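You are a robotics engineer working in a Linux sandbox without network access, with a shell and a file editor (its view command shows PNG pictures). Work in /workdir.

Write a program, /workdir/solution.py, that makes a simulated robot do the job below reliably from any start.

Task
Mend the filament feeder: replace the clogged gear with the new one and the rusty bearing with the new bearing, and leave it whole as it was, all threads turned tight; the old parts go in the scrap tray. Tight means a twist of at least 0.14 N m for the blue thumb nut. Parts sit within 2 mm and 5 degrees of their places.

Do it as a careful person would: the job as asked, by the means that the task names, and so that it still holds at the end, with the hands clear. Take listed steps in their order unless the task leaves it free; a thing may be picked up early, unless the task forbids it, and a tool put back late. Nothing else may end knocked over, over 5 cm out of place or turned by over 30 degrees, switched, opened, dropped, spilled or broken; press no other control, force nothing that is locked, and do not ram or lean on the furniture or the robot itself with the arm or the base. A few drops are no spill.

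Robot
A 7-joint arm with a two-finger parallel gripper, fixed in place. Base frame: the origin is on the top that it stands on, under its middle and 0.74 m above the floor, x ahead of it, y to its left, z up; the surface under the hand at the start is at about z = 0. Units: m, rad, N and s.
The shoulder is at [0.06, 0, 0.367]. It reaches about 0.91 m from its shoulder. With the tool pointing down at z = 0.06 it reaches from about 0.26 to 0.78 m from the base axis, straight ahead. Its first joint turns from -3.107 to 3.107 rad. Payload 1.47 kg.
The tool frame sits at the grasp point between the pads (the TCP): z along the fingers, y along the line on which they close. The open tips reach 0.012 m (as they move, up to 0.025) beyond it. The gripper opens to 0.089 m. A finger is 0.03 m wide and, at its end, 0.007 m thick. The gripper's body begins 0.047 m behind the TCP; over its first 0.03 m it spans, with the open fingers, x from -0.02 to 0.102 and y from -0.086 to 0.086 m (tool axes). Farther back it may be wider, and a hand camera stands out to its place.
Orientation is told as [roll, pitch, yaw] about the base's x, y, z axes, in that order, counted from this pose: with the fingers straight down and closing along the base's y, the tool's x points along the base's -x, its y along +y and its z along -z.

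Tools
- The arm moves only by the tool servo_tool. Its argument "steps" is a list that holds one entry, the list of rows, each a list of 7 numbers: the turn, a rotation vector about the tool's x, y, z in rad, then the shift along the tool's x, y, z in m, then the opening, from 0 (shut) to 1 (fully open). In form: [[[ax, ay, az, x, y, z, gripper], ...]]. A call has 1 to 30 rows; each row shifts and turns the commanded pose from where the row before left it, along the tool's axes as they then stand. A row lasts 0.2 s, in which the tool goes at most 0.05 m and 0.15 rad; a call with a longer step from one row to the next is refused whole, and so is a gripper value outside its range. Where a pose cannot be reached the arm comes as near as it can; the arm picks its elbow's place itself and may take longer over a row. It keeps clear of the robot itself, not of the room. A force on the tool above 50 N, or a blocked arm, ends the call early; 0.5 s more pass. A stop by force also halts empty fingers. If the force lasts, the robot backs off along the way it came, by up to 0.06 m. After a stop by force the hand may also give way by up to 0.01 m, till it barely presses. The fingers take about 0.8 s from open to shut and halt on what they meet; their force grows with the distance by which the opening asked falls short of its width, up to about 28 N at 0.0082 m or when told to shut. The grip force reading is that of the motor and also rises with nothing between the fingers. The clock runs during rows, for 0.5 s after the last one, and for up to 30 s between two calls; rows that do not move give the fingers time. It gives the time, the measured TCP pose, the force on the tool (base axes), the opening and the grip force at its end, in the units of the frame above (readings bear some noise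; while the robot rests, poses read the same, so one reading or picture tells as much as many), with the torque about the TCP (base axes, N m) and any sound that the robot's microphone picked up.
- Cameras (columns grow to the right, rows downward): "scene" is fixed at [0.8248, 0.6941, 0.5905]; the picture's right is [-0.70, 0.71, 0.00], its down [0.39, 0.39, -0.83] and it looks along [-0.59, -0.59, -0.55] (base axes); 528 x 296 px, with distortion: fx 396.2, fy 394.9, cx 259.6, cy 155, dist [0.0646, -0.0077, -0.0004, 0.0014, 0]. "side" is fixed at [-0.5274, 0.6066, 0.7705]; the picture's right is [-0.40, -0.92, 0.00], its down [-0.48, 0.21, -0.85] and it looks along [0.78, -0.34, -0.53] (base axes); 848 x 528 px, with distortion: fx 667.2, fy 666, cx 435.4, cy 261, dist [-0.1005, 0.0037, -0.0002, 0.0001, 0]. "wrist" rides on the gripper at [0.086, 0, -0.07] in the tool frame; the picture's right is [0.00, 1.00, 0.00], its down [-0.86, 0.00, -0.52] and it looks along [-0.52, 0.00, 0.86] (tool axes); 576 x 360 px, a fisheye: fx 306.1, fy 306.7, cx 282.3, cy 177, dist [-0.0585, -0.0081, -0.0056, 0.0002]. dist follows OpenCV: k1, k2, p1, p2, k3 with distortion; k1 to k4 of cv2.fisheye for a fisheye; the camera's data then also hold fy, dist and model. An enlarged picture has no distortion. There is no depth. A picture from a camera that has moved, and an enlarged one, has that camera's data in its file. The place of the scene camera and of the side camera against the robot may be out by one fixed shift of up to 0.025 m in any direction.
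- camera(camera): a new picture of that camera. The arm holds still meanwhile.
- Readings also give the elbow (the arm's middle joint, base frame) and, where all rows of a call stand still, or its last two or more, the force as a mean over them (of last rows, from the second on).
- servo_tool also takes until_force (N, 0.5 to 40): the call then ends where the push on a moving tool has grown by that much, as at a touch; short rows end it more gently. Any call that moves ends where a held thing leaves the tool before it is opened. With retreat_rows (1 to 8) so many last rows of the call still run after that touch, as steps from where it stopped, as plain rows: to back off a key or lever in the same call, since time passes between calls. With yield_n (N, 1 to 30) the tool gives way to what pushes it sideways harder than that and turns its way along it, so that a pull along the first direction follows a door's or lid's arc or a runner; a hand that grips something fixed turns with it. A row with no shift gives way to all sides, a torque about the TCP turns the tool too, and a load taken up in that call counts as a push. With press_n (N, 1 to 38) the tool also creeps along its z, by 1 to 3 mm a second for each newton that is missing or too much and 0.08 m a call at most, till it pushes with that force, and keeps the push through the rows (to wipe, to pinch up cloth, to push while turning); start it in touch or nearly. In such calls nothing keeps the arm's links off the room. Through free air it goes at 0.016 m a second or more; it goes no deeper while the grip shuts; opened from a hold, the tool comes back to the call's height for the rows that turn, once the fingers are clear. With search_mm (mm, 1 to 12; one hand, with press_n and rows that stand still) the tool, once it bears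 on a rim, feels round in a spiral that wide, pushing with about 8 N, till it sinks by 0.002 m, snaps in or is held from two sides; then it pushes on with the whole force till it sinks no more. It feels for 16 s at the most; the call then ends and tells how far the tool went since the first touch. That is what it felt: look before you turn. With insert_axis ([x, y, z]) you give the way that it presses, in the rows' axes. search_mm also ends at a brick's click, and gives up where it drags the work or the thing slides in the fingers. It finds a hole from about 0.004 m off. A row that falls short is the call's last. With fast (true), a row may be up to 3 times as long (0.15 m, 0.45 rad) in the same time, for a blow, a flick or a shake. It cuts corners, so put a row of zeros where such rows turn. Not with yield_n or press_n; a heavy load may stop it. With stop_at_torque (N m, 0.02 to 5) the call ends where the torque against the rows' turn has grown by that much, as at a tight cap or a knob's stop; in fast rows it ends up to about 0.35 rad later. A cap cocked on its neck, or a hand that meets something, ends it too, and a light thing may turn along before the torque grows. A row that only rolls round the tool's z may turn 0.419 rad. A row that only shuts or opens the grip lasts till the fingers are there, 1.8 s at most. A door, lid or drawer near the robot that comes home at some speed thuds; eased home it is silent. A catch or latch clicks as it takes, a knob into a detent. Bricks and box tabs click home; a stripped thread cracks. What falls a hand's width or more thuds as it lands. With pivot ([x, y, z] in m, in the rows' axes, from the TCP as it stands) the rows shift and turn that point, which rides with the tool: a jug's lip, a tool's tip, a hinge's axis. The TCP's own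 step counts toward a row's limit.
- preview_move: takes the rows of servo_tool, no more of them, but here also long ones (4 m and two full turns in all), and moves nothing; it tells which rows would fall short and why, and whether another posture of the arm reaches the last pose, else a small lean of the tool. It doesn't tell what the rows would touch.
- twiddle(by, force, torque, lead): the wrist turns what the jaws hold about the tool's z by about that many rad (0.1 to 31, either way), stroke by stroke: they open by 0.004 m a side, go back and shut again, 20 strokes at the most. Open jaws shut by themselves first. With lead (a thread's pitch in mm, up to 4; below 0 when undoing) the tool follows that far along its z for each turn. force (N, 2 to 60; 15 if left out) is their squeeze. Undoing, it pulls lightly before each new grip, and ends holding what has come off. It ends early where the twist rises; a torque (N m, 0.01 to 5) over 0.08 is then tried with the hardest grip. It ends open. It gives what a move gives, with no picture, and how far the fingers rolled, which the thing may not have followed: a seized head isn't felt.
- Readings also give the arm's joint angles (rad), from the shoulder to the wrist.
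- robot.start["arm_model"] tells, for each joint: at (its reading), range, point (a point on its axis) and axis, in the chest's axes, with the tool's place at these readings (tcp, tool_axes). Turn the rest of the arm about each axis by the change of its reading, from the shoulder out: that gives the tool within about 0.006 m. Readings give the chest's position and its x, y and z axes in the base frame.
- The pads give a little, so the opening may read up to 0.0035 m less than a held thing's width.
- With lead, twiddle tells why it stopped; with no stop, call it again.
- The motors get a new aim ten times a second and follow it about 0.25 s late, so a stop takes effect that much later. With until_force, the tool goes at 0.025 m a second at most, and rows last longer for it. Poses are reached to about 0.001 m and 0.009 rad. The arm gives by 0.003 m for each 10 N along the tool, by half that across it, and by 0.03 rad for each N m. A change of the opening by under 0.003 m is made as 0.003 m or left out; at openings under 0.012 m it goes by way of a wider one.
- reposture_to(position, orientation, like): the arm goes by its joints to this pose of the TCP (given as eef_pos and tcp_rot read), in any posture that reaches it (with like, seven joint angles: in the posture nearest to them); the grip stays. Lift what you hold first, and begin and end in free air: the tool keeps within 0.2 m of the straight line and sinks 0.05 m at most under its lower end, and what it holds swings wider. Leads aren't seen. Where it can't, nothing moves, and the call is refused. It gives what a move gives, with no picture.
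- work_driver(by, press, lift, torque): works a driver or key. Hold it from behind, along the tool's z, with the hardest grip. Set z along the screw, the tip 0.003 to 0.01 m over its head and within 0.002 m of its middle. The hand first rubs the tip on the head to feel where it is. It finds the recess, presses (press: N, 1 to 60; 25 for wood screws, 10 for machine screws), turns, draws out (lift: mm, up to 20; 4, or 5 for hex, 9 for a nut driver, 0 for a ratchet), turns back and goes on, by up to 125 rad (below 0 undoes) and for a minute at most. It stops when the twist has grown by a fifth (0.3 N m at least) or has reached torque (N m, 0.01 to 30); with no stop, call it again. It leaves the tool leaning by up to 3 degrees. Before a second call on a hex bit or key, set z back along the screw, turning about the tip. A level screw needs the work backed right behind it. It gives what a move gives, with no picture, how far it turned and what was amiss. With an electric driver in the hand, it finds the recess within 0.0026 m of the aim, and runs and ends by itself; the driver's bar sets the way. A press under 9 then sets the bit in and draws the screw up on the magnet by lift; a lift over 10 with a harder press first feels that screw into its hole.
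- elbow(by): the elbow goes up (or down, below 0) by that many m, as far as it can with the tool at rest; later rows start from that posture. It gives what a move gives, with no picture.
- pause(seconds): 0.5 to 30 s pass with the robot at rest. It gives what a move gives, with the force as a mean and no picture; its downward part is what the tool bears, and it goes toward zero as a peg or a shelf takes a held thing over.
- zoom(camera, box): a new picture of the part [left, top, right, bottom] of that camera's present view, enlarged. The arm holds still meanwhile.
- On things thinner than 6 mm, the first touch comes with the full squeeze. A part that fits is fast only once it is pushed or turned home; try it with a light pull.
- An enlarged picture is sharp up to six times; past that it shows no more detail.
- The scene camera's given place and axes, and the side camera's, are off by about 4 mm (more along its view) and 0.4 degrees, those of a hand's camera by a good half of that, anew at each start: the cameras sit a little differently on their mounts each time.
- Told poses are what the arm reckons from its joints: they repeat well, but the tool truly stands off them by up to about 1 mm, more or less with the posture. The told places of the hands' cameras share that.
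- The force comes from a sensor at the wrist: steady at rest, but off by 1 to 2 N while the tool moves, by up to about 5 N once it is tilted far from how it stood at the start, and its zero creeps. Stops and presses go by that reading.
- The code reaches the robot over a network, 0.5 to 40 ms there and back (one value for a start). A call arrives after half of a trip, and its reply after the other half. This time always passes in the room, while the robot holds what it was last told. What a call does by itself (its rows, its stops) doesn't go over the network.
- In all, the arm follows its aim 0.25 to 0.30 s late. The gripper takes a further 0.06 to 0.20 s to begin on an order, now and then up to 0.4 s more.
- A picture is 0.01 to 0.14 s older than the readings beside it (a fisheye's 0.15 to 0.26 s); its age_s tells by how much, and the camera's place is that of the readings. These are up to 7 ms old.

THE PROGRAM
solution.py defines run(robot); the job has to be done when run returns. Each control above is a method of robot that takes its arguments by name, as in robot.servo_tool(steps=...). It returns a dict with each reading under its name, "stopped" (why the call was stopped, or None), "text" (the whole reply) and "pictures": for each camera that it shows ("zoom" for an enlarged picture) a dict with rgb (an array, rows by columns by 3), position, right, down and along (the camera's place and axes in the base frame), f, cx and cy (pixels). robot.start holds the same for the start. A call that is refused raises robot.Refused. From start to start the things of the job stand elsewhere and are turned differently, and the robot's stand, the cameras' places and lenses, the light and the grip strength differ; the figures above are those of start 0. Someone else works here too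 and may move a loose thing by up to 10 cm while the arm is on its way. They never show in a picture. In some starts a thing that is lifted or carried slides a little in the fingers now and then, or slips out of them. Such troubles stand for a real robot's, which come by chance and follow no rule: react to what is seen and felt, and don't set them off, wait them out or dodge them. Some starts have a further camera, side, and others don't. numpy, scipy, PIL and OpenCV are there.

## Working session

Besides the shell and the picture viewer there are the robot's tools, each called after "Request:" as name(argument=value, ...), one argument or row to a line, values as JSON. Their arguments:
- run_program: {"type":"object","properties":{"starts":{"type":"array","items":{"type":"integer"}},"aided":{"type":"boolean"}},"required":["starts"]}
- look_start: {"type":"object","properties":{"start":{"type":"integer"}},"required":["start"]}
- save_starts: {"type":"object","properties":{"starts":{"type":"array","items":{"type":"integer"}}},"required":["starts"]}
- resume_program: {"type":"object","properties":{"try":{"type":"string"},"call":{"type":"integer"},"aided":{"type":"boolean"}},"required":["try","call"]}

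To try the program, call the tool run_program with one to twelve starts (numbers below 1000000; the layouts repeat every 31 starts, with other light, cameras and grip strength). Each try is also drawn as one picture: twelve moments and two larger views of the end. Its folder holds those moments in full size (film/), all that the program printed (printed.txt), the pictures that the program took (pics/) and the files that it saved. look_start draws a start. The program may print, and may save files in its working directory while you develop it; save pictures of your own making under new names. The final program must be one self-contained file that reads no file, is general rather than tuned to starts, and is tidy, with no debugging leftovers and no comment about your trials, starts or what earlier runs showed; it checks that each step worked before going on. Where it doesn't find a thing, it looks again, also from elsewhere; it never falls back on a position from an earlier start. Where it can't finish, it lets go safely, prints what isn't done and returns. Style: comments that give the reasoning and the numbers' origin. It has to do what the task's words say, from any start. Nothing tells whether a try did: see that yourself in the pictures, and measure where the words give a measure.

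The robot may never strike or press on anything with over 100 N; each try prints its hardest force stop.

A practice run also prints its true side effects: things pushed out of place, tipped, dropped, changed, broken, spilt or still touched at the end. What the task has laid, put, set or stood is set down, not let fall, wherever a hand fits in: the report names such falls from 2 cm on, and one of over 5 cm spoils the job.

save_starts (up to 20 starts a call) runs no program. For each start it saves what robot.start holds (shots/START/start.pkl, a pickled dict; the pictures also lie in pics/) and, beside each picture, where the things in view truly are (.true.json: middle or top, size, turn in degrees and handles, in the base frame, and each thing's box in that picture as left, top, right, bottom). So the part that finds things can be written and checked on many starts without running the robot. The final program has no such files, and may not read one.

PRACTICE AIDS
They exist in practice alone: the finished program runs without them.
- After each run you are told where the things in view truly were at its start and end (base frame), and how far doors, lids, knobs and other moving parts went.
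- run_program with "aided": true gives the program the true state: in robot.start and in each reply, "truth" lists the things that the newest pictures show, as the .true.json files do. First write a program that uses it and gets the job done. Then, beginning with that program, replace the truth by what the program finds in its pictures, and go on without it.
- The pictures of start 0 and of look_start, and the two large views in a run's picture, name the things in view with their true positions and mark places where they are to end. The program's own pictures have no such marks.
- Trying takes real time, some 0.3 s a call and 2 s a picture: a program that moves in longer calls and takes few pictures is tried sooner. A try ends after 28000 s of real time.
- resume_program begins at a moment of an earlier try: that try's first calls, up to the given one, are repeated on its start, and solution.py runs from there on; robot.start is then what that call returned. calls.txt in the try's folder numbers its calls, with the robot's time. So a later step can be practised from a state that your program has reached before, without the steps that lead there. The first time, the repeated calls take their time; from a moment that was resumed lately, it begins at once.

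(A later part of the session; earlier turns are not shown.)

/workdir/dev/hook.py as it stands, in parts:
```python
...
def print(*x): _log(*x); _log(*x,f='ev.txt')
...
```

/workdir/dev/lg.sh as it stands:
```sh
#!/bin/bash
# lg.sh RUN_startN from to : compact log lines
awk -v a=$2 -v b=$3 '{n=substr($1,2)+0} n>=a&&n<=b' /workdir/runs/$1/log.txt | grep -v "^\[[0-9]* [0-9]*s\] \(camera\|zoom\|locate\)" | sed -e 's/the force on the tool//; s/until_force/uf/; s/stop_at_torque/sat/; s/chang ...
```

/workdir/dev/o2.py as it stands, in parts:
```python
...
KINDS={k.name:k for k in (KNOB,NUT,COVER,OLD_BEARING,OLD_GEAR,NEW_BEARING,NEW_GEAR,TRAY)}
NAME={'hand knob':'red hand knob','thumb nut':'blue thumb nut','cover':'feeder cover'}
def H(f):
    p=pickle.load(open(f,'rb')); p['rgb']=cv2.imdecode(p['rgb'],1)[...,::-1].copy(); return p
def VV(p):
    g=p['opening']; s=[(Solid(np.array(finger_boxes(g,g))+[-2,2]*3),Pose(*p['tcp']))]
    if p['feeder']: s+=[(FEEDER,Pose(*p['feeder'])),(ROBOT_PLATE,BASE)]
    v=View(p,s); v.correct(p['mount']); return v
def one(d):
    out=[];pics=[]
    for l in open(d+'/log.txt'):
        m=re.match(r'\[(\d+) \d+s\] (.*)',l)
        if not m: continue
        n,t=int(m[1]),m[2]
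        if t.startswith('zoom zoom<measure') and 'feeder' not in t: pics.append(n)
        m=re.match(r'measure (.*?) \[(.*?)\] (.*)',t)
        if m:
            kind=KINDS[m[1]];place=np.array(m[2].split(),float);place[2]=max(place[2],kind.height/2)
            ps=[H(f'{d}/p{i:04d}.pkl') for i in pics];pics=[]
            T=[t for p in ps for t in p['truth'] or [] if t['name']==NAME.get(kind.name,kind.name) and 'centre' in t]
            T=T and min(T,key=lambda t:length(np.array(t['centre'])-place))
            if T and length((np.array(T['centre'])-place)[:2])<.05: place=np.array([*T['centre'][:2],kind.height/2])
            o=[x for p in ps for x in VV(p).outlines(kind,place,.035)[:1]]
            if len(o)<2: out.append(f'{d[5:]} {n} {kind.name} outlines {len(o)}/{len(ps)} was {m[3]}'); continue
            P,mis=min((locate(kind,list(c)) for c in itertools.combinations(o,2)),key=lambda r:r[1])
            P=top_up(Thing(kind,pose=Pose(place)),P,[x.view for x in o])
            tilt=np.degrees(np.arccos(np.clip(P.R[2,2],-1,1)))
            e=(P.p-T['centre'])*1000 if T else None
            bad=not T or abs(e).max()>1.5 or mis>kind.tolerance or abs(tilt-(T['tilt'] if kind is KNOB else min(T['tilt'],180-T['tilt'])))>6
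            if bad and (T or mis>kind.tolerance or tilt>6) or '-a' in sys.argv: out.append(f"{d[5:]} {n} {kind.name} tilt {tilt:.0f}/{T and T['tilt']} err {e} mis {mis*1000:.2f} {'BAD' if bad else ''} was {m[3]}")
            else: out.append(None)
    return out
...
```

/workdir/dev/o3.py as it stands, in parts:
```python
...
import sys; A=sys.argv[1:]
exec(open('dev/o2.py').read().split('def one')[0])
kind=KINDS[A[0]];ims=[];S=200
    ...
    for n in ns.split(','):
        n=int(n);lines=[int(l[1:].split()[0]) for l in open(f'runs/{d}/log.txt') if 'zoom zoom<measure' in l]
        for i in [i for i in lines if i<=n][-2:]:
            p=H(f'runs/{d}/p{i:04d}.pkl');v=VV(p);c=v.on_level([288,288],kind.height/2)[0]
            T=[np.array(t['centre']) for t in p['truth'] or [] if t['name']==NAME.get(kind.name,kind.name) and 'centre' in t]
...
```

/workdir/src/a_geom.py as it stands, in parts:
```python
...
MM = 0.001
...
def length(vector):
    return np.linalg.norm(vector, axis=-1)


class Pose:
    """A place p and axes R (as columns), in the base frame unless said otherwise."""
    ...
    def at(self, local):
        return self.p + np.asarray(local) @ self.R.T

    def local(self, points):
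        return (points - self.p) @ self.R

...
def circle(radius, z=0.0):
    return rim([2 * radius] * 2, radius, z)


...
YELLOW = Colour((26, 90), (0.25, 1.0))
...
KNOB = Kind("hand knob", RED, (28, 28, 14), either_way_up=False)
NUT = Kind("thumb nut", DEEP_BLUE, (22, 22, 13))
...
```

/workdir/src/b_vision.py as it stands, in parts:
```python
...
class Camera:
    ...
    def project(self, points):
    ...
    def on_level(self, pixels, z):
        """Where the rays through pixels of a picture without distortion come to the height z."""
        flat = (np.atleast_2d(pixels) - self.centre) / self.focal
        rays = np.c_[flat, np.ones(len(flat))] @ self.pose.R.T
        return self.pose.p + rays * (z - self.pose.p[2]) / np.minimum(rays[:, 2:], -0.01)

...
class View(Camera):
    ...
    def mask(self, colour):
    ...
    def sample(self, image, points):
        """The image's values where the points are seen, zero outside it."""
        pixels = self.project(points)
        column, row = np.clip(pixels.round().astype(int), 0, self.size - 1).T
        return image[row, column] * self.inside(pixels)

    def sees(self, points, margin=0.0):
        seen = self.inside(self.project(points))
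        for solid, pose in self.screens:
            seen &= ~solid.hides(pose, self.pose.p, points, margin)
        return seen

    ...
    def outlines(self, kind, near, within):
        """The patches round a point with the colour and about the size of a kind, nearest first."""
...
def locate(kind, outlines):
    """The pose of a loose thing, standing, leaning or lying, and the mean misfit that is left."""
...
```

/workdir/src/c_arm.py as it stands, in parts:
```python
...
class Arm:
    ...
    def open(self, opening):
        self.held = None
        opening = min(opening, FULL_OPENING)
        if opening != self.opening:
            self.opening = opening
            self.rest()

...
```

Request:
run_program(
  starts=[8,15,17,19,21,22,23,25],
  aided=true,
)

```text
start 8: the program ran to its end; ended at 1831 s after 1236 calls; force stops 0; side effects: feeder idler old was dropped, not set down; picture: runs/038_start8/film.png
truly, at the start (base frame, m): new gear middle [0.368, -0.183, 0.008], turned -159.0 degrees; new bearing middle [0.285, -0.258, 0.006], turned 89.0 degrees; feeder cover middle [0.27, -0.125, 0.072], turned 0.0 degrees; blue thumb nut middle [0.225, -0.125, 0.082], turned 0.0 degrees; blue thumb nut middle [0.315, -0.125, 0.082], turned 0.0 degrees; red hand knob middle [0.27, -0.125, 0.085], turned 0.0 degrees; rusty bearing middle [0.29, -0.125, 0.057], turned 0.0 degrees; feeder scrap top [0.5, -0.095, 0.004], turned 0.0 degrees; scrap tray middle [0.5, -0.095, 0.014], turned 0.0 degrees; pleated filter middle [0.74, -0.15, 0.025], turned 2.0 degrees; filter grille middle [0.76, -0.235, 0.025], turned 3.0 degrees; carbon cartridge middle [0.825, -0.24, 0.025], turned 5.0 degrees; filter fan middle [0.82, -0.12, 0.025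], turned -2.0 degrees; leaflet middle [0.37, 0.16, 0.133], turned 0.0 degrees
truly, at the end (base frame, m): new gear middle [0.27, -0.125, 0.057], turned -117.0 degrees; new bearing middle [0.29, -0.125, 0.057], turned 145.0 degrees; feeder cover middle [0.271, -0.125, 0.072], turned 0.0 degrees; blue thumb nut middle [0.255, -0.215, 0.007], turned 151.0 degrees; blue thumb nut middle [0.35, -0.051, 0.007], turned 46.0 degrees; red hand knob middle [0.32, -0.216, 0.007], turned -48.0 degrees; clogged gear middle [0.522, -0.094, 0.012], turned 145.0 degrees; rusty bearing middle [0.476, -0.095, 0.01], turned -19.0 degrees; feeder scrap top [0.5, -0.095, 0.004], turned 0.0 degrees; spares block middle [0.07, -0.165, 0.006], turned 0.0 degrees; scrap tray middle [0.5, -0.095, 0.014], turned 0.0 degrees; leaflet middle [0.353, 0.202, 0.133], turned -5.0 degrees

start 15: the program ran to its end; ended at 1719 s after 1113 calls; force stops 0; side effects: none; picture: runs/038_start15/film.png
truly, at the start (base frame, m): new gear middle [0.297, -0.43, 0.008], turned -148.0 degrees; new bearing middle [0.357, -0.4, 0.006], turned -71.0 degrees; feeder cover middle [0.225, -0.43, 0.072], turned 90.0 degrees; blue thumb nut middle [0.225, -0.475, 0.082], turned 90.0 degrees; blue thumb nut middle [0.225, -0.385, 0.082], turned 90.0 degrees; red hand knob middle [0.225, -0.43, 0.085], turned 90.0 degrees; feeder scrap top [0.195, -0.2, 0.004], turned 90.0 degrees; leaflet middle [0.0, -0.502, 0.133], turned 87.0 degrees; scrap tray middle [0.195, -0.2, 0.014], turned 90.0 degrees
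truly, at the end (base frame, m): new gear middle [0.225, -0.43, 0.057], turned 167.0 degrees; new bearing middle [0.225, -0.411, 0.057], turned -38.0 degrees; feeder cover middle [0.225, -0.431, 0.072], turned 90.0 degrees; blue thumb nut middle [0.315, -0.425, 0.007], turned 63.0 degrees; blue thumb nut middle [0.131, -0.462, 0.011], turned -23.0 degrees; red hand knob middle [0.315, -0.49, 0.007], turned 108.0 degrees; clogged gear middle [0.225, -0.221, 0.012], turned -172.0 degrees; rusty bearing middle [0.194, -0.222, 0.01], turned 93.0 degrees; feeder scrap top [0.195, -0.2, 0.004], turned 90.0 degrees; spares block middle [0.265, -0.63, 0.006], turned 90.0 degrees; scrap tray middle [0.195, -0.2, 0.014], turned 90.0 degrees; leaflet middle [0.0, -0.502, 0.133], turned 87.0 degrees

start 17: the program ran to its end; ended at 1771 s after 1162 calls; force stops 0; side effects: feeder idler old was dropped, not set down; picture: runs/038_start17/film.png
truly, at the start (base frame, m): new gear middle [0.277, 0.278, 0.008], turned -168.0 degrees; new bearing middle [0.4, 0.182, 0.006], turned 124.0 degrees; feeder cover middle [0.286, 0.18, 0.072], turned -135.0 degrees; blue thumb nut middle [0.318, 0.212, 0.082], turned -135.0 degrees; blue thumb nut middle [0.254, 0.149, 0.082], turned -135.0 degrees; red hand knob middle [0.286, 0.18, 0.085], turned -135.0 degrees; feeder scrap top [0.341, 0.106, 0.004], turned -137.0 degrees; leaflet middle [0.49, -0.015, 0.133], turned -127.0 degrees; scrap tray middle [0.341, 0.106, 0.014], turned -137.0 degrees
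truly, at the end (base frame, m): new gear middle [0.286, 0.18, 0.057], turned -170.0 degrees; new bearing middle [0.272, 0.166, 0.057], turned 126.0 degrees; feeder cover middle [0.286, 0.181, 0.072], turned -135.0 degrees; blue thumb nut middle [0.392, 0.235, 0.007], turned -56.0 degrees; blue thumb nut middle [0.236, 0.235, 0.007], turned -95.0 degrees; red hand knob middle [0.331, 0.451, 0.014], turned 45.0 degrees; clogged gear middle [0.358, 0.123, 0.012], turned -175.0 degrees; feeder scrap top [0.341, 0.106, 0.004], turned -137.0 degrees; scrap tray middle [0.341, 0.106, 0.014], turned -137.0 degrees; spares block middle [0.399, 0.35, 0.006], turned -135.0 degrees; leaflet middle [0.49, -0.015, 0.133], turned -127.0 degrees

start 19: the program ran to its end; ended at 2747 s after 1987 calls; force stops 0; side effects: feeder idler old was dropped, not set down; picture: runs/038_start19/film.png
truly, at the start (base frame, m): new gear middle [0.064, -0.267, 0.008], turned 120.0 degrees; new bearing middle [0.247, -0.293, 0.006], turned 50.0 degrees; feeder cover middle [0.32, -0.175, 0.072], turned 0.0 degrees; blue thumb nut middle [0.275, -0.175, 0.082], turned 0.0 degrees; blue thumb nut middle [0.365, -0.175, 0.082], turned 0.0 degrees; red hand knob middle [0.32, -0.175, 0.085], turned 0.0 degrees; feeder scrap top [0.46, -0.144, 0.004], turned 123.0 degrees; spares block middle [0.12, -0.215, 0.006], turned 0.0 degrees
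truly, at the end (base frame, m): new gear middle [0.32, -0.175, 0.057], turned -153.0 degrees; new bearing middle [0.34, -0.175, 0.057], turned 115.0 degrees; feeder cover middle [0.32, -0.175, 0.072], turned 0.0 degrees; blue thumb nut middle [0.25, -0.254, 0.007], turned -137.0 degrees; blue thumb nut middle [0.275, -0.175, 0.083], turned 12.0 degrees; red hand knob middle [0.32, -0.267, 0.007], turned -56.0 degrees; clogged gear middle [0.282, -0.026, 0.007], turned 62.0 degrees; rusty bearing middle [0.356, -0.019, 0.011], turned -102.0 degrees; feeder scrap top [0.468, -0.134, 0.004], turned 121.0 degrees; spares block middle [0.12, -0.215, 0.006], turned 0.0 degrees; scrap tray middle [0.468, -0.134, 0.014], turned 121.0 degrees; leaflet middle [0.376, 0.087, 0.133], turned -7.0 degrees

start 21: the program ran to its end; ended at 352 s after 280 calls; force stops 0; side effects: feeder nut on the floor; picture: runs/038_start21/film.png
truly, at the start (base frame, m): new gear middle [0.384, -0.322, 0.008], turned 20.0 degrees; new bearing middle [0.472, -0.325, 0.006], turned 54.0 degrees; feeder cover middle [0.392, -0.216, 0.072], turned 135.0 degrees; blue thumb nut middle [0.424, -0.247, 0.082], turned 135.0 degrees; blue thumb nut middle [0.361, -0.184, 0.082], turned 135.0 degrees; red hand knob middle [0.392, -0.216, 0.085], turned 135.0 degrees; feeder scrap top [0.209, -0.074, 0.004], turned 135.0 degrees; scrap tray middle [0.209, -0.074, 0.014], turned 135.0 degrees; spares block middle [0.562, -0.329, 0.006], turned 135.0 degrees; leaflet middle [0.235, -0.374, 0.133], turned 131.0 degrees
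truly, at the end (base frame, m): new gear middle [0.384, -0.322, 0.008], turned 20.0 degrees; new bearing middle [0.472, -0.325, 0.006], turned 54.0 degrees; feeder cover middle [0.392, -0.216, 0.072], turned 135.0 degrees; blue thumb nut middle [-0.135, 1.156, -0.733], turned -68.0 degrees; blue thumb nut middle [0.361, -0.184, 0.082], turned 135.0 degrees; red hand knob middle [0.459, -0.15, 0.007], turned 117.0 degrees; feeder scrap top [0.209, -0.074, 0.004], turned 135.0 degrees; scrap tray middle [0.209, -0.074, 0.014], turned 135.0 degrees; leaflet middle [0.235, -0.374, 0.133], turned 131.0 degrees; pleated filter middle [0.078, 0.134, 0.025], turned 137.0 degrees; spares block middle [0.562, -0.329, 0.006], turned 135.0 degrees; filter grille middle [0.124, 0.209, 0.025], turned 138.0 degrees

start 22: the program ran to its end; ended at 2082 s after 1360 calls; force stops 0; side effects: none; picture: runs/038_start22/film.png
truly, at the start (base frame, m): new gear middle [0.376, -0.334, 0.008], turned 30.0 degrees; new bearing middle [0.514, -0.358, 0.006], turned 33.0 degrees; feeder cover middle [0.18, -0.286, 0.072], turned 135.0 degrees; blue thumb nut middle [0.212, -0.318, 0.082], turned 135.0 degrees; blue thumb nut middle [0.149, -0.255, 0.082], turned 135.0 degrees; red hand knob middle [0.18, -0.286, 0.085], turned 135.0 degrees; feeder scrap top [0.051, -0.256, 0.004], turned -123.0 degrees
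truly, at the end (base frame, m):

start 23: the program ran to its end; ended at 1101 s after 733 calls; force stops 0; side effects: feeder idler old was dropped, not set down; picture: runs/038_start23/film.png
truly, at the start (base frame, m): new gear middle [0.676, 0.103, 0.008], turned -127.0 degrees; new bearing middle [0.189, 0.233, 0.006], turned -154.0 degrees; feeder cover middle [0.38, 0.175, 0.072], turned 180.0 degrees; blue thumb nut middle [0.425, 0.175, 0.082], turned 180.0 degrees; blue thumb nut middle [0.335, 0.175, 0.082], turned 180.0 degrees; red hand knob middle [0.38, 0.175, 0.085], turned 180.0 degrees; feeder scrap top [0.283, 0.26, 0.004], turned -97.0 degrees; leaflet middle [0.417, -0.079, 0.133], turned -163.0 degrees; spares block middle [0.58, 0.215, 0.006], turned 180.0 degrees; scrap tray middle [0.283, 0.26, 0.014], turned -97.0 degrees
truly, at the end (base frame, m): new gear middle [0.38, 0.175, 0.057], turned -141.0 degrees; new bearing middle [0.36, 0.175, 0.057], turned 124.0 degrees; feeder cover middle [0.139, 0.279, 0.005], turned -105.0 degrees; blue thumb nut middle [0.449, 0.095, 0.007], turned 160.0 degrees; blue thumb nut middle [0.387, 0.267, 0.007], turned -145.0 degrees; red hand knob middle [0.381, 0.085, 0.014], turned -165.0 degrees; clogged gear middle [0.285, 0.283, 0.011], turned -135.0 degrees; rusty bearing middle [0.28, 0.237, 0.01], turned -140.0 degrees; feeder scrap top [0.283, 0.26, 0.004], turned -97.0 degrees; scrap tray middle [0.283, 0.26, 0.014], turned -97.0 degrees; pleated filter middle [-0.09, 0.2, 0.025], turned -178.0 degrees; filter grille middle [-0.11, 0.285, 0.025], turned -177.0 degrees; carbon cartridge middle [-0.175, 0.29, 0.025], turned -175.0 degrees; filter fan middle [-0.17, 0.17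, 0.025], turned 178.0 degrees; dust filter middle [-0.24, 0.295, 0.025], turned 176.0 degrees; carbon cartridge middle [-0.24, 0.18, 0.025], turned 177.0 degrees

start 25: the program ran to its end; ended at 680 s after 530 calls; force stops 0; side effects: none; picture: runs/038_start25/film.png
truly, at the start (base frame, m): new gear middle [0.1, -0.344, 0.008], turned 97.0 degrees; new bearing middle [0.289, -0.333, 0.006], turned 124.0 degrees; feeder cover middle [0.18, -0.286, 0.072], turned 135.0 degrees; blue thumb nut middle [0.212, -0.318, 0.082], turned 135.0 degrees; blue thumb nut middle [0.149, -0.255, 0.082], turned 135.0 degrees; red hand knob middle [0.18, -0.286, 0.085], turned 135.0 degrees; rusty bearing middle [0.166, -0.272, 0.057], turned 135.0 degrees; feeder scrap top [0.074, -0.207, 0.004], turned 83.0 degrees; leaflet middle [-0.059, -0.457, 0.133], turned 139.0 degrees; spares block middle [0.35, -0.399, 0.006], turned 135.0 degrees; scrap tray middle [0.074, -0.207, 0.014], turned 83.0 degrees
truly, at the end (base frame, m): new gear middle [0.1, -0.343, 0.008], turned 96.0 degrees; new bearing middle [0.289, -0.333, 0.006], turned 124.0 degrees; feeder cover middle [0.152, -0.356, 0.013], turned 169.0 degrees; blue thumb nut middle [0.15, -0.385, 0.007], turned 149.0 degrees; blue thumb nut middle [0.211, -0.397, 0.007], turned 151.0 degrees; red hand knob middle [0.25, -0.226, 0.007], turned 77.0 degrees; clogged gear middle [0.18, -0.286, 0.057], turned 135.0 degrees; rusty bearing middle [0.166, -0.272, 0.057], turned 135.0 degrees; feeder scrap top [0.074, -0.207, 0.004], turned 83.0 degrees; scrap tray middle [0.074, -0.207, 0.014], turned 83.0 degrees; leaflet middle [-0.059, -0.457, 0.133], turned 139.0 degrees; spares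 block middle [0.35, -0.399, 0.006], turned 135.0 degrees
```

```bash
cd /workdir; for d in runs/038_*; do echo "== $d"; grep -E "Again|DROP|SHORT|FORCE|Stopped|mended|CRASH|Error" $d/ev.txt | grep -v "left the fingers" | sed -e 's/ [0-9]*s\]/]/; s/  */ /g; s/\. / /g; s/\.\]/]/g; s/Not done.*//; s/Again: //' | awk '{k=$0; sub(/^[^ ]* /,"",k); if(k==p){c++} else {if(c)print "   x"c+1; c=0; print}; p=k} END{if(c)print "   x"c+1}' | cut -c1-120; done
```

```text
== runs/038_start15
[221] DROP thumb nut hand [-40 44 145] -> [ 65 -84 7] tilt 0 [-33 93 11] tilt 90
[253] DROP thumb nut hand [ 70 -80 145] -> [ 46 -52 7] tilt 180 [-33 93 11] tilt 90
[312] DROP cover hand [122 -95 145] -> [ 94 -90 11] tilt 22
[377] DROP rusty bearing hand [117 9 145] -> [125 23 6] tilt 0
[447] DROP clogged gear hand [209 1 145] -> [208 1 12] tilt 0
[507] DROP new gear hand [ -0 0 145] -> [-1 -1 57] tilt 0
[612] DROP new bearing hand [ 25 -104 145] -> [ 7 -99 6] tilt 180
[707] the thumb nut does not go on its post.
   x12
[1113] Stopped, as it failed 12 times 
== runs/038_start17
[79] DROP hand knob hand [ 3 26 145] -> [ 0 1 120] tilt 0
[119] DROP hand knob hand [222 176 145] -> [221 128 7] tilt 180
[222] DROP thumb nut hand [-11 52 151] -> [45 0 82] tilt 0 [-10 83 7] tilt 180
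[318] DROP thumb nut hand [ 71 -12 145] -> [45 0 82] tilt 0 [ 3 88 7] tilt 180
[402] DROP rusty bearing hand [ 37 89 145] -> [20 0 57] tilt 0
[456] DROP clogged gear hand [ -9 91 145] -> [ 0 0 57] tilt 0
[521] DROP new gear hand [ -1 -0 145] -> [-62 -76 8] tilt 0
[586] DROP new bearing hand [-49 48 145] -> [-82 79 6] tilt 0
[606] the new bearing needs a straighter grip.
[684] the fingers missed the cover.
[760] the thumb nut does not go on its post.
   x12
[1162] Stopped, as it failed 12 times 
== runs/038_start19
[248] DROP cover hand [-165 -155 145] -> [-163 -154 5] tilt 0
[306] DROP rusty bearing hand [ 44 7 145] -> [ 35 157 11] tilt 90
[495] DROP clogged gear hand [ 89 29 145] -> [-35 163 7] tilt 90
[533] something is in the way of the hand.
[556] the clogged gear is no longer where it was.
   x2
[702] something is in the way of the hand.
   x2
[755] the fingers missed the clogged gear.
[829] it found no way there; nothing moved.
   x17
[898] DROP new gear hand [-231 -95 145] -> [-244 -95 8] tilt 0
[969] DROP new bearing hand [-33 -80 145] -> [-52 -99 6] tilt 0
[1059] DROP thumb nut hand [-44 -1 145] -> [-23 -78 7] tilt 180 [-89 -65 7] tilt 0
[1175] the thumb nut is no longer where it was.
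   x2
[1243] the thumb nut needs a straighter grip.
[1336] DROP thumb nut hand [ 35 -11 145] -> [ 17 -70 11] tilt 90 [-46 0 83] tilt 0
[1357] the thumb nut needs a straighter grip.
   x2
[1478] the thumb nut does not go on its post.
   x6
[1970] Stopped, as it failed 12 times 
== runs/038_start21
[95] DROP hand knob hand [ -0 -92 145] -> [ -5 -81 7] tilt 0
[123] DROP hand knob hand [ 0 -92 145] -> [ -2 -86 7] tilt 0
[216] DROP thumb nut hand [-23 -20 145] -> [1342 -599 -733] tilt 0 [44 -0 82] tilt 0
[280] Stopped, as the thumb nut is nowhere to be seen 
== runs/038_start22
[85] DROP hand knob hand [ -3 25 145] -> [ 1 -0 86] tilt 0
[280] DROP cover hand [-164 78 145] -> [-154 73 5] tilt 0
[342] DROP rusty bearing hand [ 37 25 145] -> [16 97 6] tilt 0
[445] DROP clogged gear hand [100 60 145] -> [88 56 12] tilt 0
[474] something is in the way of the hand.
[544] DROP new gear hand [-151 -85 145] -> [-165 -101 8] tilt 0
[662] DROP new bearing hand [ 20 -0 145] -> [21 -0 64] tilt 7
[687] the new bearing does not go on its post.
[791] DROP thumb nut hand [-45 0 145] -> [-41 -14 125] tilt 0 [-71 79 7] tilt 0
[924] the thumb nut does not go on its post.
[963] DROP thumb nut hand [ 8 -58 145] -> [ -1 -82 7] tilt 180 [-44 -0 83] tilt 0
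[995] the thumb nut does not go on its post.
   x10
[1360] Stopped, as it failed 12 times 
== runs/038_start23
[80] DROP hand knob hand [-30 -90 145] -> [-80 -30 14] tilt 90
[311] DROP rusty bearing hand [ 99 -62 145] -> [ 99 -62 10] tilt 0
[374] DROP clogged gear hand [ 62 -79 145] -> [-15 -58 7] tilt 90
[456] DROP new gear hand [-269 57 145] -> [-295 71 8] tilt 0
[527] DROP new bearing hand [131 -52 145] -> [149 -54 34] tilt 0
[597] DROP cover hand [-49 -68 145] -> [-51 -80 8] tilt 3
[639] the fingers missed the cover.
[661] something is in the way of the hand.
   x10
[733] Stopped, as it failed 12 times 
== runs/038_start25
[106] DROP hand knob hand [ -7 -92 145] -> [ -5 -99 7] tilt 0
[130] DROP hand knob hand [ -6 -92 145] -> [ -4 -90 7] tilt 0
[231] DROP thumb nut hand [-46 88 145] -> [-48 77 7] tilt 0 [45 1 82] tilt 0
[261] DROP thumb nut hand [-46 88 145] -> [-45 91 7] tilt 0 [45 1 82] tilt 0
[391] DROP cover hand [-27 11 145] -> [-29 70 13] tilt 172
[410] the hand has no room for the cover.
   x11
[530] Stopped, as it failed 12 times 
== runs/038_start8
[92] DROP hand knob hand [ 80 80 145] -> [81 85 7] tilt 0
[196] DROP thumb nut hand [ 48 45 145] -> [33 85 7] tilt 0 [44 -0 82] tilt 0
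[230] DROP thumb nut hand [ 52 81 145] -> [23 42 10] tilt 159 [44 -0 82] tilt 0
[383] DROP rusty bearing hand [206 30 145] -> [207 29 10] tilt 0
[445] DROP clogged gear hand [ 38 -5 158] -> [ 34 -47 8] tilt 180
[670] DROP new gear hand [ 74 -43 145] -> [ 84 -50 8] tilt 0
[736] DROP new bearing hand [ 21 0 145] -> [19 -0 58] tilt 0
[786] the cover is no longer where it was.
[814] the cover needs a straighter grip.
[882] the thumb nut does not go on its post.
   x11
[1236] Stopped, as it failed 12 times 
```

```bash
cd /workdir; W=150 dev/lg.sh 038_start15 698 710; echo; W=150 dev/lg.sh 038_start22 915 925;  echo; W=150 dev/lg.sh 038_start19 1468 1478; grep -E "measure thumb" runs/038_start19/ev.txt | tail -18 | cut -c1-90; grep -E "measure thumb" runs/038_start22/ev.txt | head -8 | cut -c1-90
```

```text
[699] f2<move<lower 18 {'uf': 5} p=[.3019,-.3625,.0264] r=[-.002,.0,2.449] F=[.4,-.3,.9] o=.0365 Mz=.02 e=201,-3  
[700] f2<rest<lower 1  p=[.3016,-.3621,.0262] r=[-.002,.0,2.449] F=[.1,-.2,.9] o=.0365 Mz=.01 e=201,-3  
[701] f2<rest<shut_on 1  p=[.3017,-.3621,.0262] r=[-.002,.0,2.449] F=[.1,-.3,.9] o=.0221 Mz=.01 e=201,-3  
[702] f2<move<rise 12  p=[.3011,-.362,.1453] r=[.0,.0,2.449] F=[-.1,-.3,.5] o=.0221 Mz=.0 e=113,-1  
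[703] f2<travel<t2 12  p=[.2246,-.4743,.1445] r=[-.002,.005,1.907] F=[.2,-.2,.5] o=.0221 Mz=.01 e=157,14  
[704] f2<move<lower 10 {'uf': 5} p=[.2252,-.4741,.1169] r=[-.002,.005,1.907] F=[-.1,-.2,.6] o=.0221 Mz=.01 e=173,11  
[705] f2<rest<lower 1  p=[.2251,-.4741,.1171] r=[-.002,.005,1.907] F=[.0,-.3,.7] o=.0221 Mz=.02 e=173,11  
[706] f2<lower<slide_on 2  p=[.224,-.4742,.1171] r=[-.002,.005,1.907] F=[.0,-.2,.6] o=.0221 Mz=.01 e=173,12  
[707] f2<move<feel 14 {'uf': 6} p=[.224,-.4748,.1045] r=[-.002,.005,1.907] F=[.0,-.4,.6] o=.0221 Mz=.01 e=180,12  
[707] Again: the thumb nut does not go on its post.
[708] f2<move<rise 5  p=[.2241,-.4749,.1449] r=[-.004,.0,1.908] F=[.2,-.2,.3] o=.0221 Mz=.01 e=158,11  
[709] f2<rest<put_on_table 1  p=[.2241,-.4749,.1451] r=[-.004,.0,1.908] F=[.2,-.2,.5] o=.0221 Mz=.0 e=158,11  
[710] choose thumb nut [ .49  .03 -0.   -0.    .02] 22 32 .0s

[915] f2<rest<shut_on 1  p=[.2384,-.2732,.0311] r=[.0,-.002,-2.435] F=[.5,.1,1.1] o=.0221 Mz=.01 e=160,12  
[916] f2<move<rise 12  p=[.2378,-.2734,.145] r=[.0,-.002,-2.436] F=[.2,.4,.2] o=.0221 Mz=.0 e=27,-5  
[917] f2<travel<t2 16  p=[.1481,-.2554,.1454] r=[.0,.0,1.916] F=[.1,.6,.1] o=.0221 Mz=.01 e=-28,-11  
[918] f2<move<lower 8 {'uf': 5} p=[.1482,-.2553,.122] r=[.0,.0,1.909] F=[.1,.1,.0] o=.0221 Mz=.0 e=5,-7  
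[919] f2<rest<lower 1  p=[.1482,-.2553,.122] r=[.0,.0,1.907] F=[.1,.1,-.1] o=.0221 Mz=.0 e=5,-7  
[920] f2<lower<slide_on 2  p=[.1494,-.2555,.122] r=[.0,.0,1.909] F=[.2,.0,.1] o=.0221 Mz=.0 e=5,-7  
[921] f2<lower<slide_on 2  p=[.1483,-.2552,.1218] r=[.0,.0,1.908] F=[-.1,.0,.0] o=.0221 Mz=.0 e=4,-7  
[922] f2<lower<slide_on 2  p=[.1492,-.2555,.1227] r=[.0,.0,1.91] F=[.1,.2,-.2] o=.0221 Mz=.0 e=3,-7  
[923] f2<lower<slide_on 2  p=[.1491,-.2553,.1225] r=[.0,.0,1.908] F=[.1,.2,-.1] o=.0221 Mz=.0 e=4,-8  
[924] f2<move<feel 13 {'uf': 6} p=[.1488,-.2548,.1094] r=[.0,.0,1.908] F=[-.1,.3,-.1] o=.0221 Mz=.0 e=24,-5  
[924] Again: the thumb nut does not go on its post.
[925] f2<move<rise 4  p=[.1482,-.2544,.1449] r=[.0,.0,1.908] F=[.5,.0,.0] o=.0221 Mz=-.01 e=-29,-12  

[1468] f2<rest<lower 1  p=[.4175,-.3249,.0617] r=[.002,.0,2.445] F=[-1.3,-.1,-.6] o=.036 Mz=.03 e=197,-4  
[1470] f2<move<lower 18 {'uf': 5} p=[.4179,-.3253,.0264] r=[.002,.0,2.445] F=[-1.2,-.4,-.6] o=.036 Mz=.03 e=218,-4  
[1471] f2<rest<lower 1  p=[.4176,-.3254,.0262] r=[.002,.0,2.445] F=[-1.2,-.3,-.4] o=.036 Mz=.03 e=218,-3  
[1472] f2<lower<pick_up 2  p=[.4176,-.3254,.0263] r=[.002,.0,2.445] F=[-1.3,-.3,-.7] o=.036 Mz=.03 e=218,-3  
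[1473] f2<rest<shut_on 1  p=[.4176,-.3254,.0263] r=[.002,.0,2.445] F=[-1.2,-.2,-.5] o=.022 Mz=.03 e=218,-3  
[1474] f2<move<rise 12  p=[.4174,-.3248,.1449] r=[.002,.0,2.443] F=[-1.4,.0,-.9] o=.022 Mz=.03 e=146,-1  
[1475] f2<travel<t2 14  p=[.3655,-.1759,.1449] r=[.0,.0,2.621] F=[-1.2,-.1,-.7] o=.022 Mz=.03 e=50,0  
[1476] f2<move<lower 10 {'uf': 5} p=[.3661,-.1759,.1168] r=[.0,.0,2.621] F=[-1.5,-.3,-.9] o=.022 Mz=.03 e=78,-3  
[1477] f2<rest<lower 1  p=[.366,-.1759,.117] r=[.0,.0,2.619] F=[-1.5,-.3,-.9] o=.022 Mz=.03 e=78,-3  
[1478] f2<move<feel 13 {'uf': 6} p=[.3657,-.1757,.1045] r=[.0,.0,2.619] F=[-1.2,-.2,-.7] o=.022 Mz=.04 e=92,-4  
[1478] Again: the thumb nut does not go on its post.
[1041 1442s] measure thumb nut [ 0.391 -0.256  0.006] tilt 0/0 err [-0.2  0.1 -0.5]
[1067 1480s] measure thumb nut [ 0.276 -0.175  0.007] NONE
[1075 1491s] measure thumb nut [ 0.23  -0.239  0.016] tilt 0/0 err [ 0.4 -0.4 -0.5]
[1158 1622s] measure thumb nut [ 0.231 -0.24   0.006] NONE
[1166 1636s] measure thumb nut [ 0.298 -0.253  0.007] tilt 23/180 err [ 0.1 -1.5  3. ]
[1184 1673s] measure thumb nut [ 0.297 -0.255  0.01 ] tilt 22/180 err [ 0.2 -1.4  2.6]
[1233 1734s] measure thumb nut [ 0.324 -0.254  0.055] tilt 0/180 err [ 0.7 -0.5 -0.5]
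[1320 1853s] measure thumb nut [ 0.251 -0.256  0.006] tilt 0/180 err [-0.  -0.5 -0.5]
[1346 1891s] measure thumb nut [ 0.335 -0.247  0.007] tilt 90/90 err [-0.1 -2.1  1.3]
[1406 1965s] measure thumb nut [ 0.281 -0.25   0.055] tilt 88/90 err [ 0.7 -0.9 -0.2]
[1464 2049s] measure thumb nut [ 0.441 -0.331  0.055] tilt 0/180 err [ 0.6 -1.1 -0.5]
[1558 2178s] measure thumb nut [ 0.25  -0.255  0.007] tilt 0/180 err [ 0.3 -0.8 -0.5]
[1656 2310s] measure thumb nut [ 0.251 -0.256  0.007] tilt 0/180 err [ 0.2 -0.7 -0.5]
[1751 2436s] measure thumb nut [ 0.251 -0.256  0.007] tilt 0/180 err [ 0.8 -0.2 -0.5]
[1848 2569s] measure thumb nut [ 0.251 -0.255  0.006] tilt 0/180 err [ 0.4 -0.6 -0.5]
[1946 2700s] measure thumb nut [ 0.25  -0.255  0.007] tilt 0/180 err [ 0.2 -0.2 -0.5]
[777 1187s] measure thumb nut [ 0.246 -0.227  0.006] tilt 0/0 err [-0.6  0.3 -0.5]
[799 1218s] measure thumb nut [ 0.212 -0.319  0.007] NONE
[807 1225s] measure thumb nut [ 0.18  -0.392  0.015] tilt 0/0 err [ 0.6  0.1 -0.5]
[899 1367s] measure thumb nut [ 0.175 -0.392  0.006] NONE
[907 1375s] measure thumb nut [ 0.24  -0.273  0.007] tilt 0/0 err [  19.2   32.7 -118.5]
[946 1438s] measure thumb nut [ 0.256 -0.222  0.007] tilt 0/180 err [ 0.4  0.2 -0.5]
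[971 1472s] measure thumb nut [ 0.216 -0.24   0.007] tilt 0/180 err [ 0.5 -0.3 -0.5]
[1017 1542s] measure thumb nut [ 0.245 -0.228  0.007] tilt 0/180 err [ 0.3 -0.  -0.5]
```

```bash
cd /workdir; grep -E "measure thumb" runs/038_start15/ev.txt | head -4 | cut -c1-90; grep -E "measure thumb" runs/038_start17/ev.txt | head -4 | cut -c1-90; grep -E "measure thumb" runs/038_start8/ev.txt | head -4 | cut -c1-90
```

```text
[229 328s] measure thumb nut [ 0.18  -0.469  0.007] NONE
[237 338s] measure thumb nut [ 0.302 -0.372  0.016] tilt 0/0 err [-1.   0.7 -0.5]
[261 370s] measure thumb nut [ 0.304 -0.359  0.007] NONE
[269 378s] measure thumb nut [ 0.276 -0.383  0.007] tilt 0/180 err [-0.5  0.9 -0.5]
[230 313s] measure thumb nut [0.242 0.209 0.007] tilt 0/180 err [ 0.2 -0.4 -0.5]
[326 458s] measure thumb nut [0.345 0.222 0.007] tilt 0/0 err [ 38.1  24.5 -75.5]
[739 1074s] measure thumb nut [0.227 0.245 0.006] tilt 0/180 err [-0.4 -0.1 -0.5]
[778 1135s] measure thumb nut [0.237 0.235 0.007] tilt 0/180 err [ 0.2 -0.4 -0.5]
[207 269s] measure thumb nut [ 0.319 -0.08   0.007] NONE
[215 277s] measure thumb nut [ 0.304 -0.04   0.007] tilt 0/0 err [ 0.2 -0.4 -0.5]
[238 307s] measure thumb nut [ 0.323 -0.044  0.007] NONE
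[246 315s] measure thumb nut [ 0.293 -0.083  0.007] tilt 17/159 err [-0.1  0.4 -1.1]
```

```bash
cd /workdir; W=135 dev/lg.sh 038_start15 634 660 | grep -E "feel|wiggle|gap" | sed 's/r=\[[^]]*\]//; s/f2<//'; echo; W=135 dev/lg.sh 038_start19 985 1012 | grep -E "feel|wiggle|gap" | sed 's/r=\[[^]]*\]//; s/f2<//'; cat > dev/o4.py <<'EOF'
# o4.py kind S run:n,n ... : plain crops of the measure pictures before call n
import sys; A=sys.argv[1:]
exec(open('dev/o2.py').read().split('def one')[0])
kind=KINDS[A[0]];ims=[];S=int(A[1])
for a in A[2:]:
    d,ns=a.split(':')
    for n in ns.split(','):
        n=int(n);lines=[int(l[1:].split()[0]) for l in open(f'runs/{d}/log.txt') if 'zoom zoom<measure' in l]
        for i in [i for i in lines if i<=n][-2:]:
            p=H(f'runs/{d}/p{i:04d}.pkl');v=VV(p);c=v.on_level([288,288],kind.height/2)[0]
            T=[t for t in p['truth'] or [] if t['name']==NAME.get(kind.name,kind.name) and 'centre' in t]
            t=min(T,key=lambda t:length(t['centre']-c)) if T else {'centre':c,'tilt':'?'}
            X=np.array(t['centre'])
            if length(X-c)>.05: X=c;t={'tilt':'?'}
            u=v.project(X)[0];h=int((kind.length/2+.006)*v.focal[0]/v.pose.local(X)[2]);k=S/(2*h)
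            M=np.array([[k,0,S/2-k*u[0]],[0,k,S/2-k*u[1]]])
            im=cv2.warpAffine(p['rgb'][...,::-1].copy(),M,(S,S),flags=cv2.INTER_CUBIC);im=(255*(im/255)**.7).astype(np.uint8)
            cv2.putText(im,f"{d[9:]}:{i} t{t['tilt']}",(2,12),0,.45,(255,255,255));ims.append(im)
C=min(1200//S,len(ims))
while len(ims)%C: ims.append(ims[0]*0)
cv2.imwrite('v/a.png',np.vstack([np.hstack(ims[i:i+C]) for i in range(0,len(ims),C)]))
EOF
python dev/o4.py 'thumb nut' 300 038_start15:237,269 038_start19:1075,1233,1346,1406
```

```text
[637] move<feel 10 {'uf': 6} p=[.2247,-.4088,.0877]  F=[.0,-.9,-1.6] o=.0221 Mz=.01 e=158,13   row 10:  touch
[638] wiggle<wring_down 30  p=[.2249,-.4089,.0784]  F=[-.9,2.8,8.8] o=.0221 Mz=.09 e=166,16  
[639] wiggle<wring_down 30  p=[.2245,-.4095,.0761]  F=[-.5,.7,4.1] o=.0216 Mz=.07 e=167,17  
[642] move<feel_gap 4  p=[.2244,-.4093,.107]  F=[.0,.0,.5] o=.032 Mz=-.01 e=144,16  
[646] lower<feel_gap 2  p=[.2251,-.407,.1002]  F=[-.1,-.2,.8] o=.0141 Mz=.01 e=148,16  
[647] lower<feel_gap 2  p=[.2241,-.4073,.1003]  F=[.0,-.2,.9] o=.0141 Mz=.01 e=148,16  
[648] move<feel 17 {'uf': 3} p=[.2244,-.4077,.0867]  F=[-.3,-.1,1.0] o=.0141 Mz=.01 e=158,13   row 16:  touch
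[648] gap new bearing -.3

[995] move<feel 11 {'uf': 6} p=[.3389,-.1757,.09]  F=[-.9,-.5,-2.1] o=.022 Mz=.02 e=94,-9   row 9:  touch
[996] wiggle<wring_down 30  p=[.3394,-.1756,.0787]  F=[-6.0,2.2,11.3] o=.0215 Mz=.1 e=107,-10  
[997] wiggle<wring_down 30  p=[.34,-.1755,.0754]  F=[-.5,.3,-.3] o=.022 Mz=-.02 e=111,-8  
[1000] move<feel_gap 4  p=[.3392,-.1754,.1065]  F=[-1.0,-.1,-.6] o=.0315 Mz=.02 e=74,-2  
[1004] lower<feel_gap 2  p=[.3429,-.1759,.0997]  F=[-1.0,-.1,-.5] o=.0135 Mz=.02 e=84,-5  
[1005] lower<feel_gap 2  p=[.3429,-.1758,.0997]  F=[-.9,-.1,-.5] o=.0135 Mz=.01 e=84,-5  
[1006] move<feel 17 {'uf': 3} p=[.3428,-.1759,.0872]  F=[-1.3,.0,.0] o=.0135 Mz=.02 e=99,-6   row 16:  touch
[1006] gap new bearing .2
```

View /workdir/v/a.png

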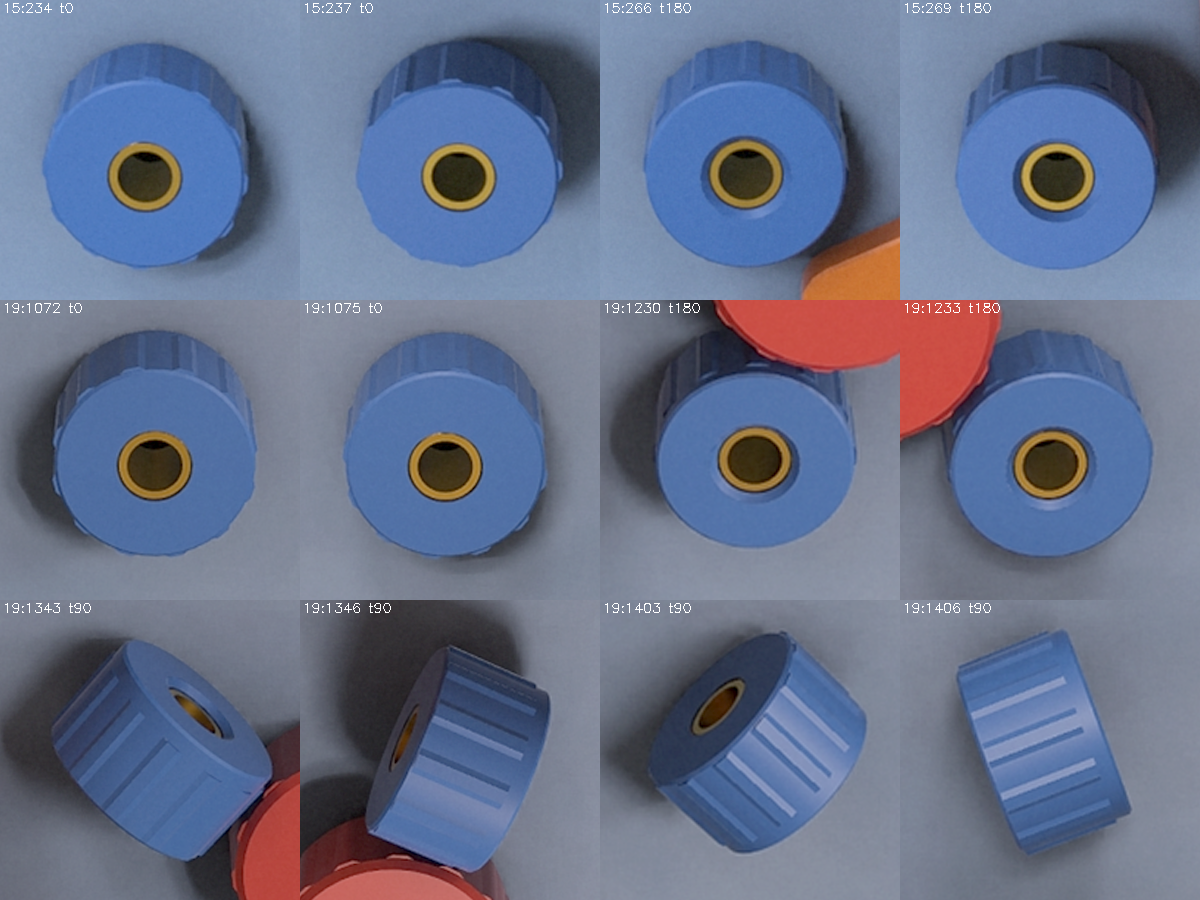

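```bash
cd /workdir; cat > dev/o5.py <<'EOF'
# collect (pose, views, truth tilt) of nuts / knobs
import sys
exec(open('dev/o2.py').read().split('def one')[0])
def one(d):
    out=[];pics=[]
    for l in open(d+'/log.txt'):
        m=re.match(r'\[(\d+) \d+s\] (.*)',l)
        if not m: continue
        n,t=int(m[1]),m[2]
        if t.startswith('zoom zoom<measure') and 'feeder' not in t: pics.append(n)
        m=re.match(r'measure (.*?) \[(.*?)\] (.*)',t)
        if m:
            kind=KINDS[m[1]];place=np.array(m[2].split(),float);pp,pics=pics,[]
            if kind not in (NUT,KNOB) or 'NONE' in m[3] or sum(o[1]==kind.name for o in out)>9: continue
            ps=[H(f'{d}/p{i:04d}.pkl') for i in pp]
            o=[x for p in ps for x in VV(p).outlines(kind,place,.035)[:1]]
            if len(o)<2: continue
            P,mis=min((locate(kind,list(c)) for c in itertools.combinations(o,2)),key=lambda r:r[1])
            T=[t for p in ps for t in p['truth'] or [] if t['name']==NAME[kind.name] and length(t['centre']-P.p)<.01]
            if T: out.append((f'{d[5:]}:{n}',kind.name,P.p,P.R,[f'{d}/p{i:04d}.pkl' for i in pp],T[0]))
    return out
from multiprocessing import Pool
R=sum(Pool(2).map(one,sorted(glob.glob('runs/03[0578]_*'))),[])
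pickle.dump(R,open('dev/faces.pkl','wb'));print(len(R),R[-1][-1])
EOF
OMP_NUM_THREADS=1 python dev/o5.py; cat > /tmp/t.py <<'EOF'
import sys
exec(open('dev/o2.py').read().split('def one')[0])
np.set_printoptions(precision=2)
res={}
for nm,k,p,R,fs,T in pickle.load(open('dev/faces.pkl','rb')):
    kind=KINDS[k];P=Pose(p,R);o=[]
    for f in fs:
        v=VV(H(f));eye=P.local(v.pose.p);facing=eye[2]/length(eye);z=np.sign(eye[2])*kind.height/2
        px=v.focal[0]/length(eye)*MM
        plain=ndimage.distance_transform_edt(~ndimage.binary_fill_holes(v.mask(YELLOW)))>.6*px
        def vals(rs):
            pts=P.at(np.vstack([circle(r*MM,z) for r in rs])); return v.sample(v.value,pts)[v.sample(plain,pts)&v.sees(pts)]
        a,b=vals(np.arange(.5,6.5,.25)),vals([7,8])
        if len(a) and len(b): o.append((abs(facing),np.percentile(abs(np.log(a/np.median(b))),95)))
    res.setdefault((k,int(round(T['tilt']/90))),[]).append((nm,o))
for key,L in sorted(res.items()):
    x=np.array([b for _,o in L for a,b in o if a>.25]);print(key,len(L),np.percentile(x,[0,5,25,50,75,95,100]))
    if key[1]==1: print(*[f'{n} {np.array(o).ravel()}' for n,o in L],sep='\n')
    if key[1]==0: print(*[f'{n} {np.array(o).ravel()}' for n,o in sorted(L,key=lambda t:-max(b for a,b in t[1]))[:4]],sep='\n')
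    if key[1]==2: print(*[f'{n} {np.array(o).ravel()}' for n,o in sorted(L,key=lambda t:max(b for a,b in t[1]))[:4]],sep='\n')
EOF
python /tmp/t.py
```

```text
115 {'name': 'blue thumb nut', 'centre': [0.254, -0.215, 0.007], 'size': [0.022, 0.022, 0.013], 'yaw': 145.0, 'tilt': 180, 'foot_top_z': [0.0, 0.013]}
('hand knob', 0) 26 [0.   0.01 0.01 0.01 0.02 0.04 0.13]
038_start22:99 [0.79 0.13 0.99 0.01]
037_start1:100 [0.92 0.01 0.94 0.1 ]
038_start21:103 [0.92 0.02 0.94 0.04]
037_start1:128 [0.92 0.01 0.93 0.04]
('hand knob', 1) 2 [0.15 0.16 0.21 0.27 0.33 0.38 0.4 ]
037_start14:88 [0.38 0.4  0.   0.09 0.33 0.15]
038_start23:96 [0.2  0.29 0.24 0.07]
('hand knob', 2) 2 [1.45 1.52 1.82 2.   2.13 2.29 2.33]
037_start16:129 [0.87 2.06 0.9  1.45]
038_start17:127 [0.89 1.94 0.93 2.33]
('thumb nut', 0) 39 [0.01 0.02 0.02 0.03 0.03 0.04 0.33]
038_start25:242 [0.92 0.02 0.9  0.33 0.91 0.02]
037_start1:237 [0.77 0.08 0.82 0.12 0.95 0.02]
035_start24:434 [0.93 0.05 0.93 0.03]
030_start6:688 [0.92 0.02 0.93 0.04]
('thumb nut', 1) 9 [0.4  0.4  0.44 0.63 0.79 0.83 0.83]
037_start27:225 [0.37 0.46 0.29 0.83]
037_start27:248 [0.38 0.4  0.29 0.8 ]
037_start27:254 [0.37 0.42 0.27 0.81]
037_start27:260 [0.37 0.4  0.27 0.83]
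037_start27:266 [0.38 0.54 0.28 0.77]
037_start27:272 [0.37 0.44 0.27 0.78]
037_start27:278 [0.38 0.47 0.27 0.79]
038_start19:1346 [0.3  0.73 0.17 0.48]
038_start19:1406 [0.35 0.43 0.06 0.07]
('thumb nut', 2) 37 [0.19 0.21 0.25 0.36 0.47 0.59 0.84]
038_start8:246 [0.87 0.24 0.99 0.23]
038_start19:1558 [0.92 0.3  0.92 0.19]
038_start19:1464 [0.89 0.31 0.9  0.24]
038_start8:1071 [0.92 0.32 0.92 0.23]
```

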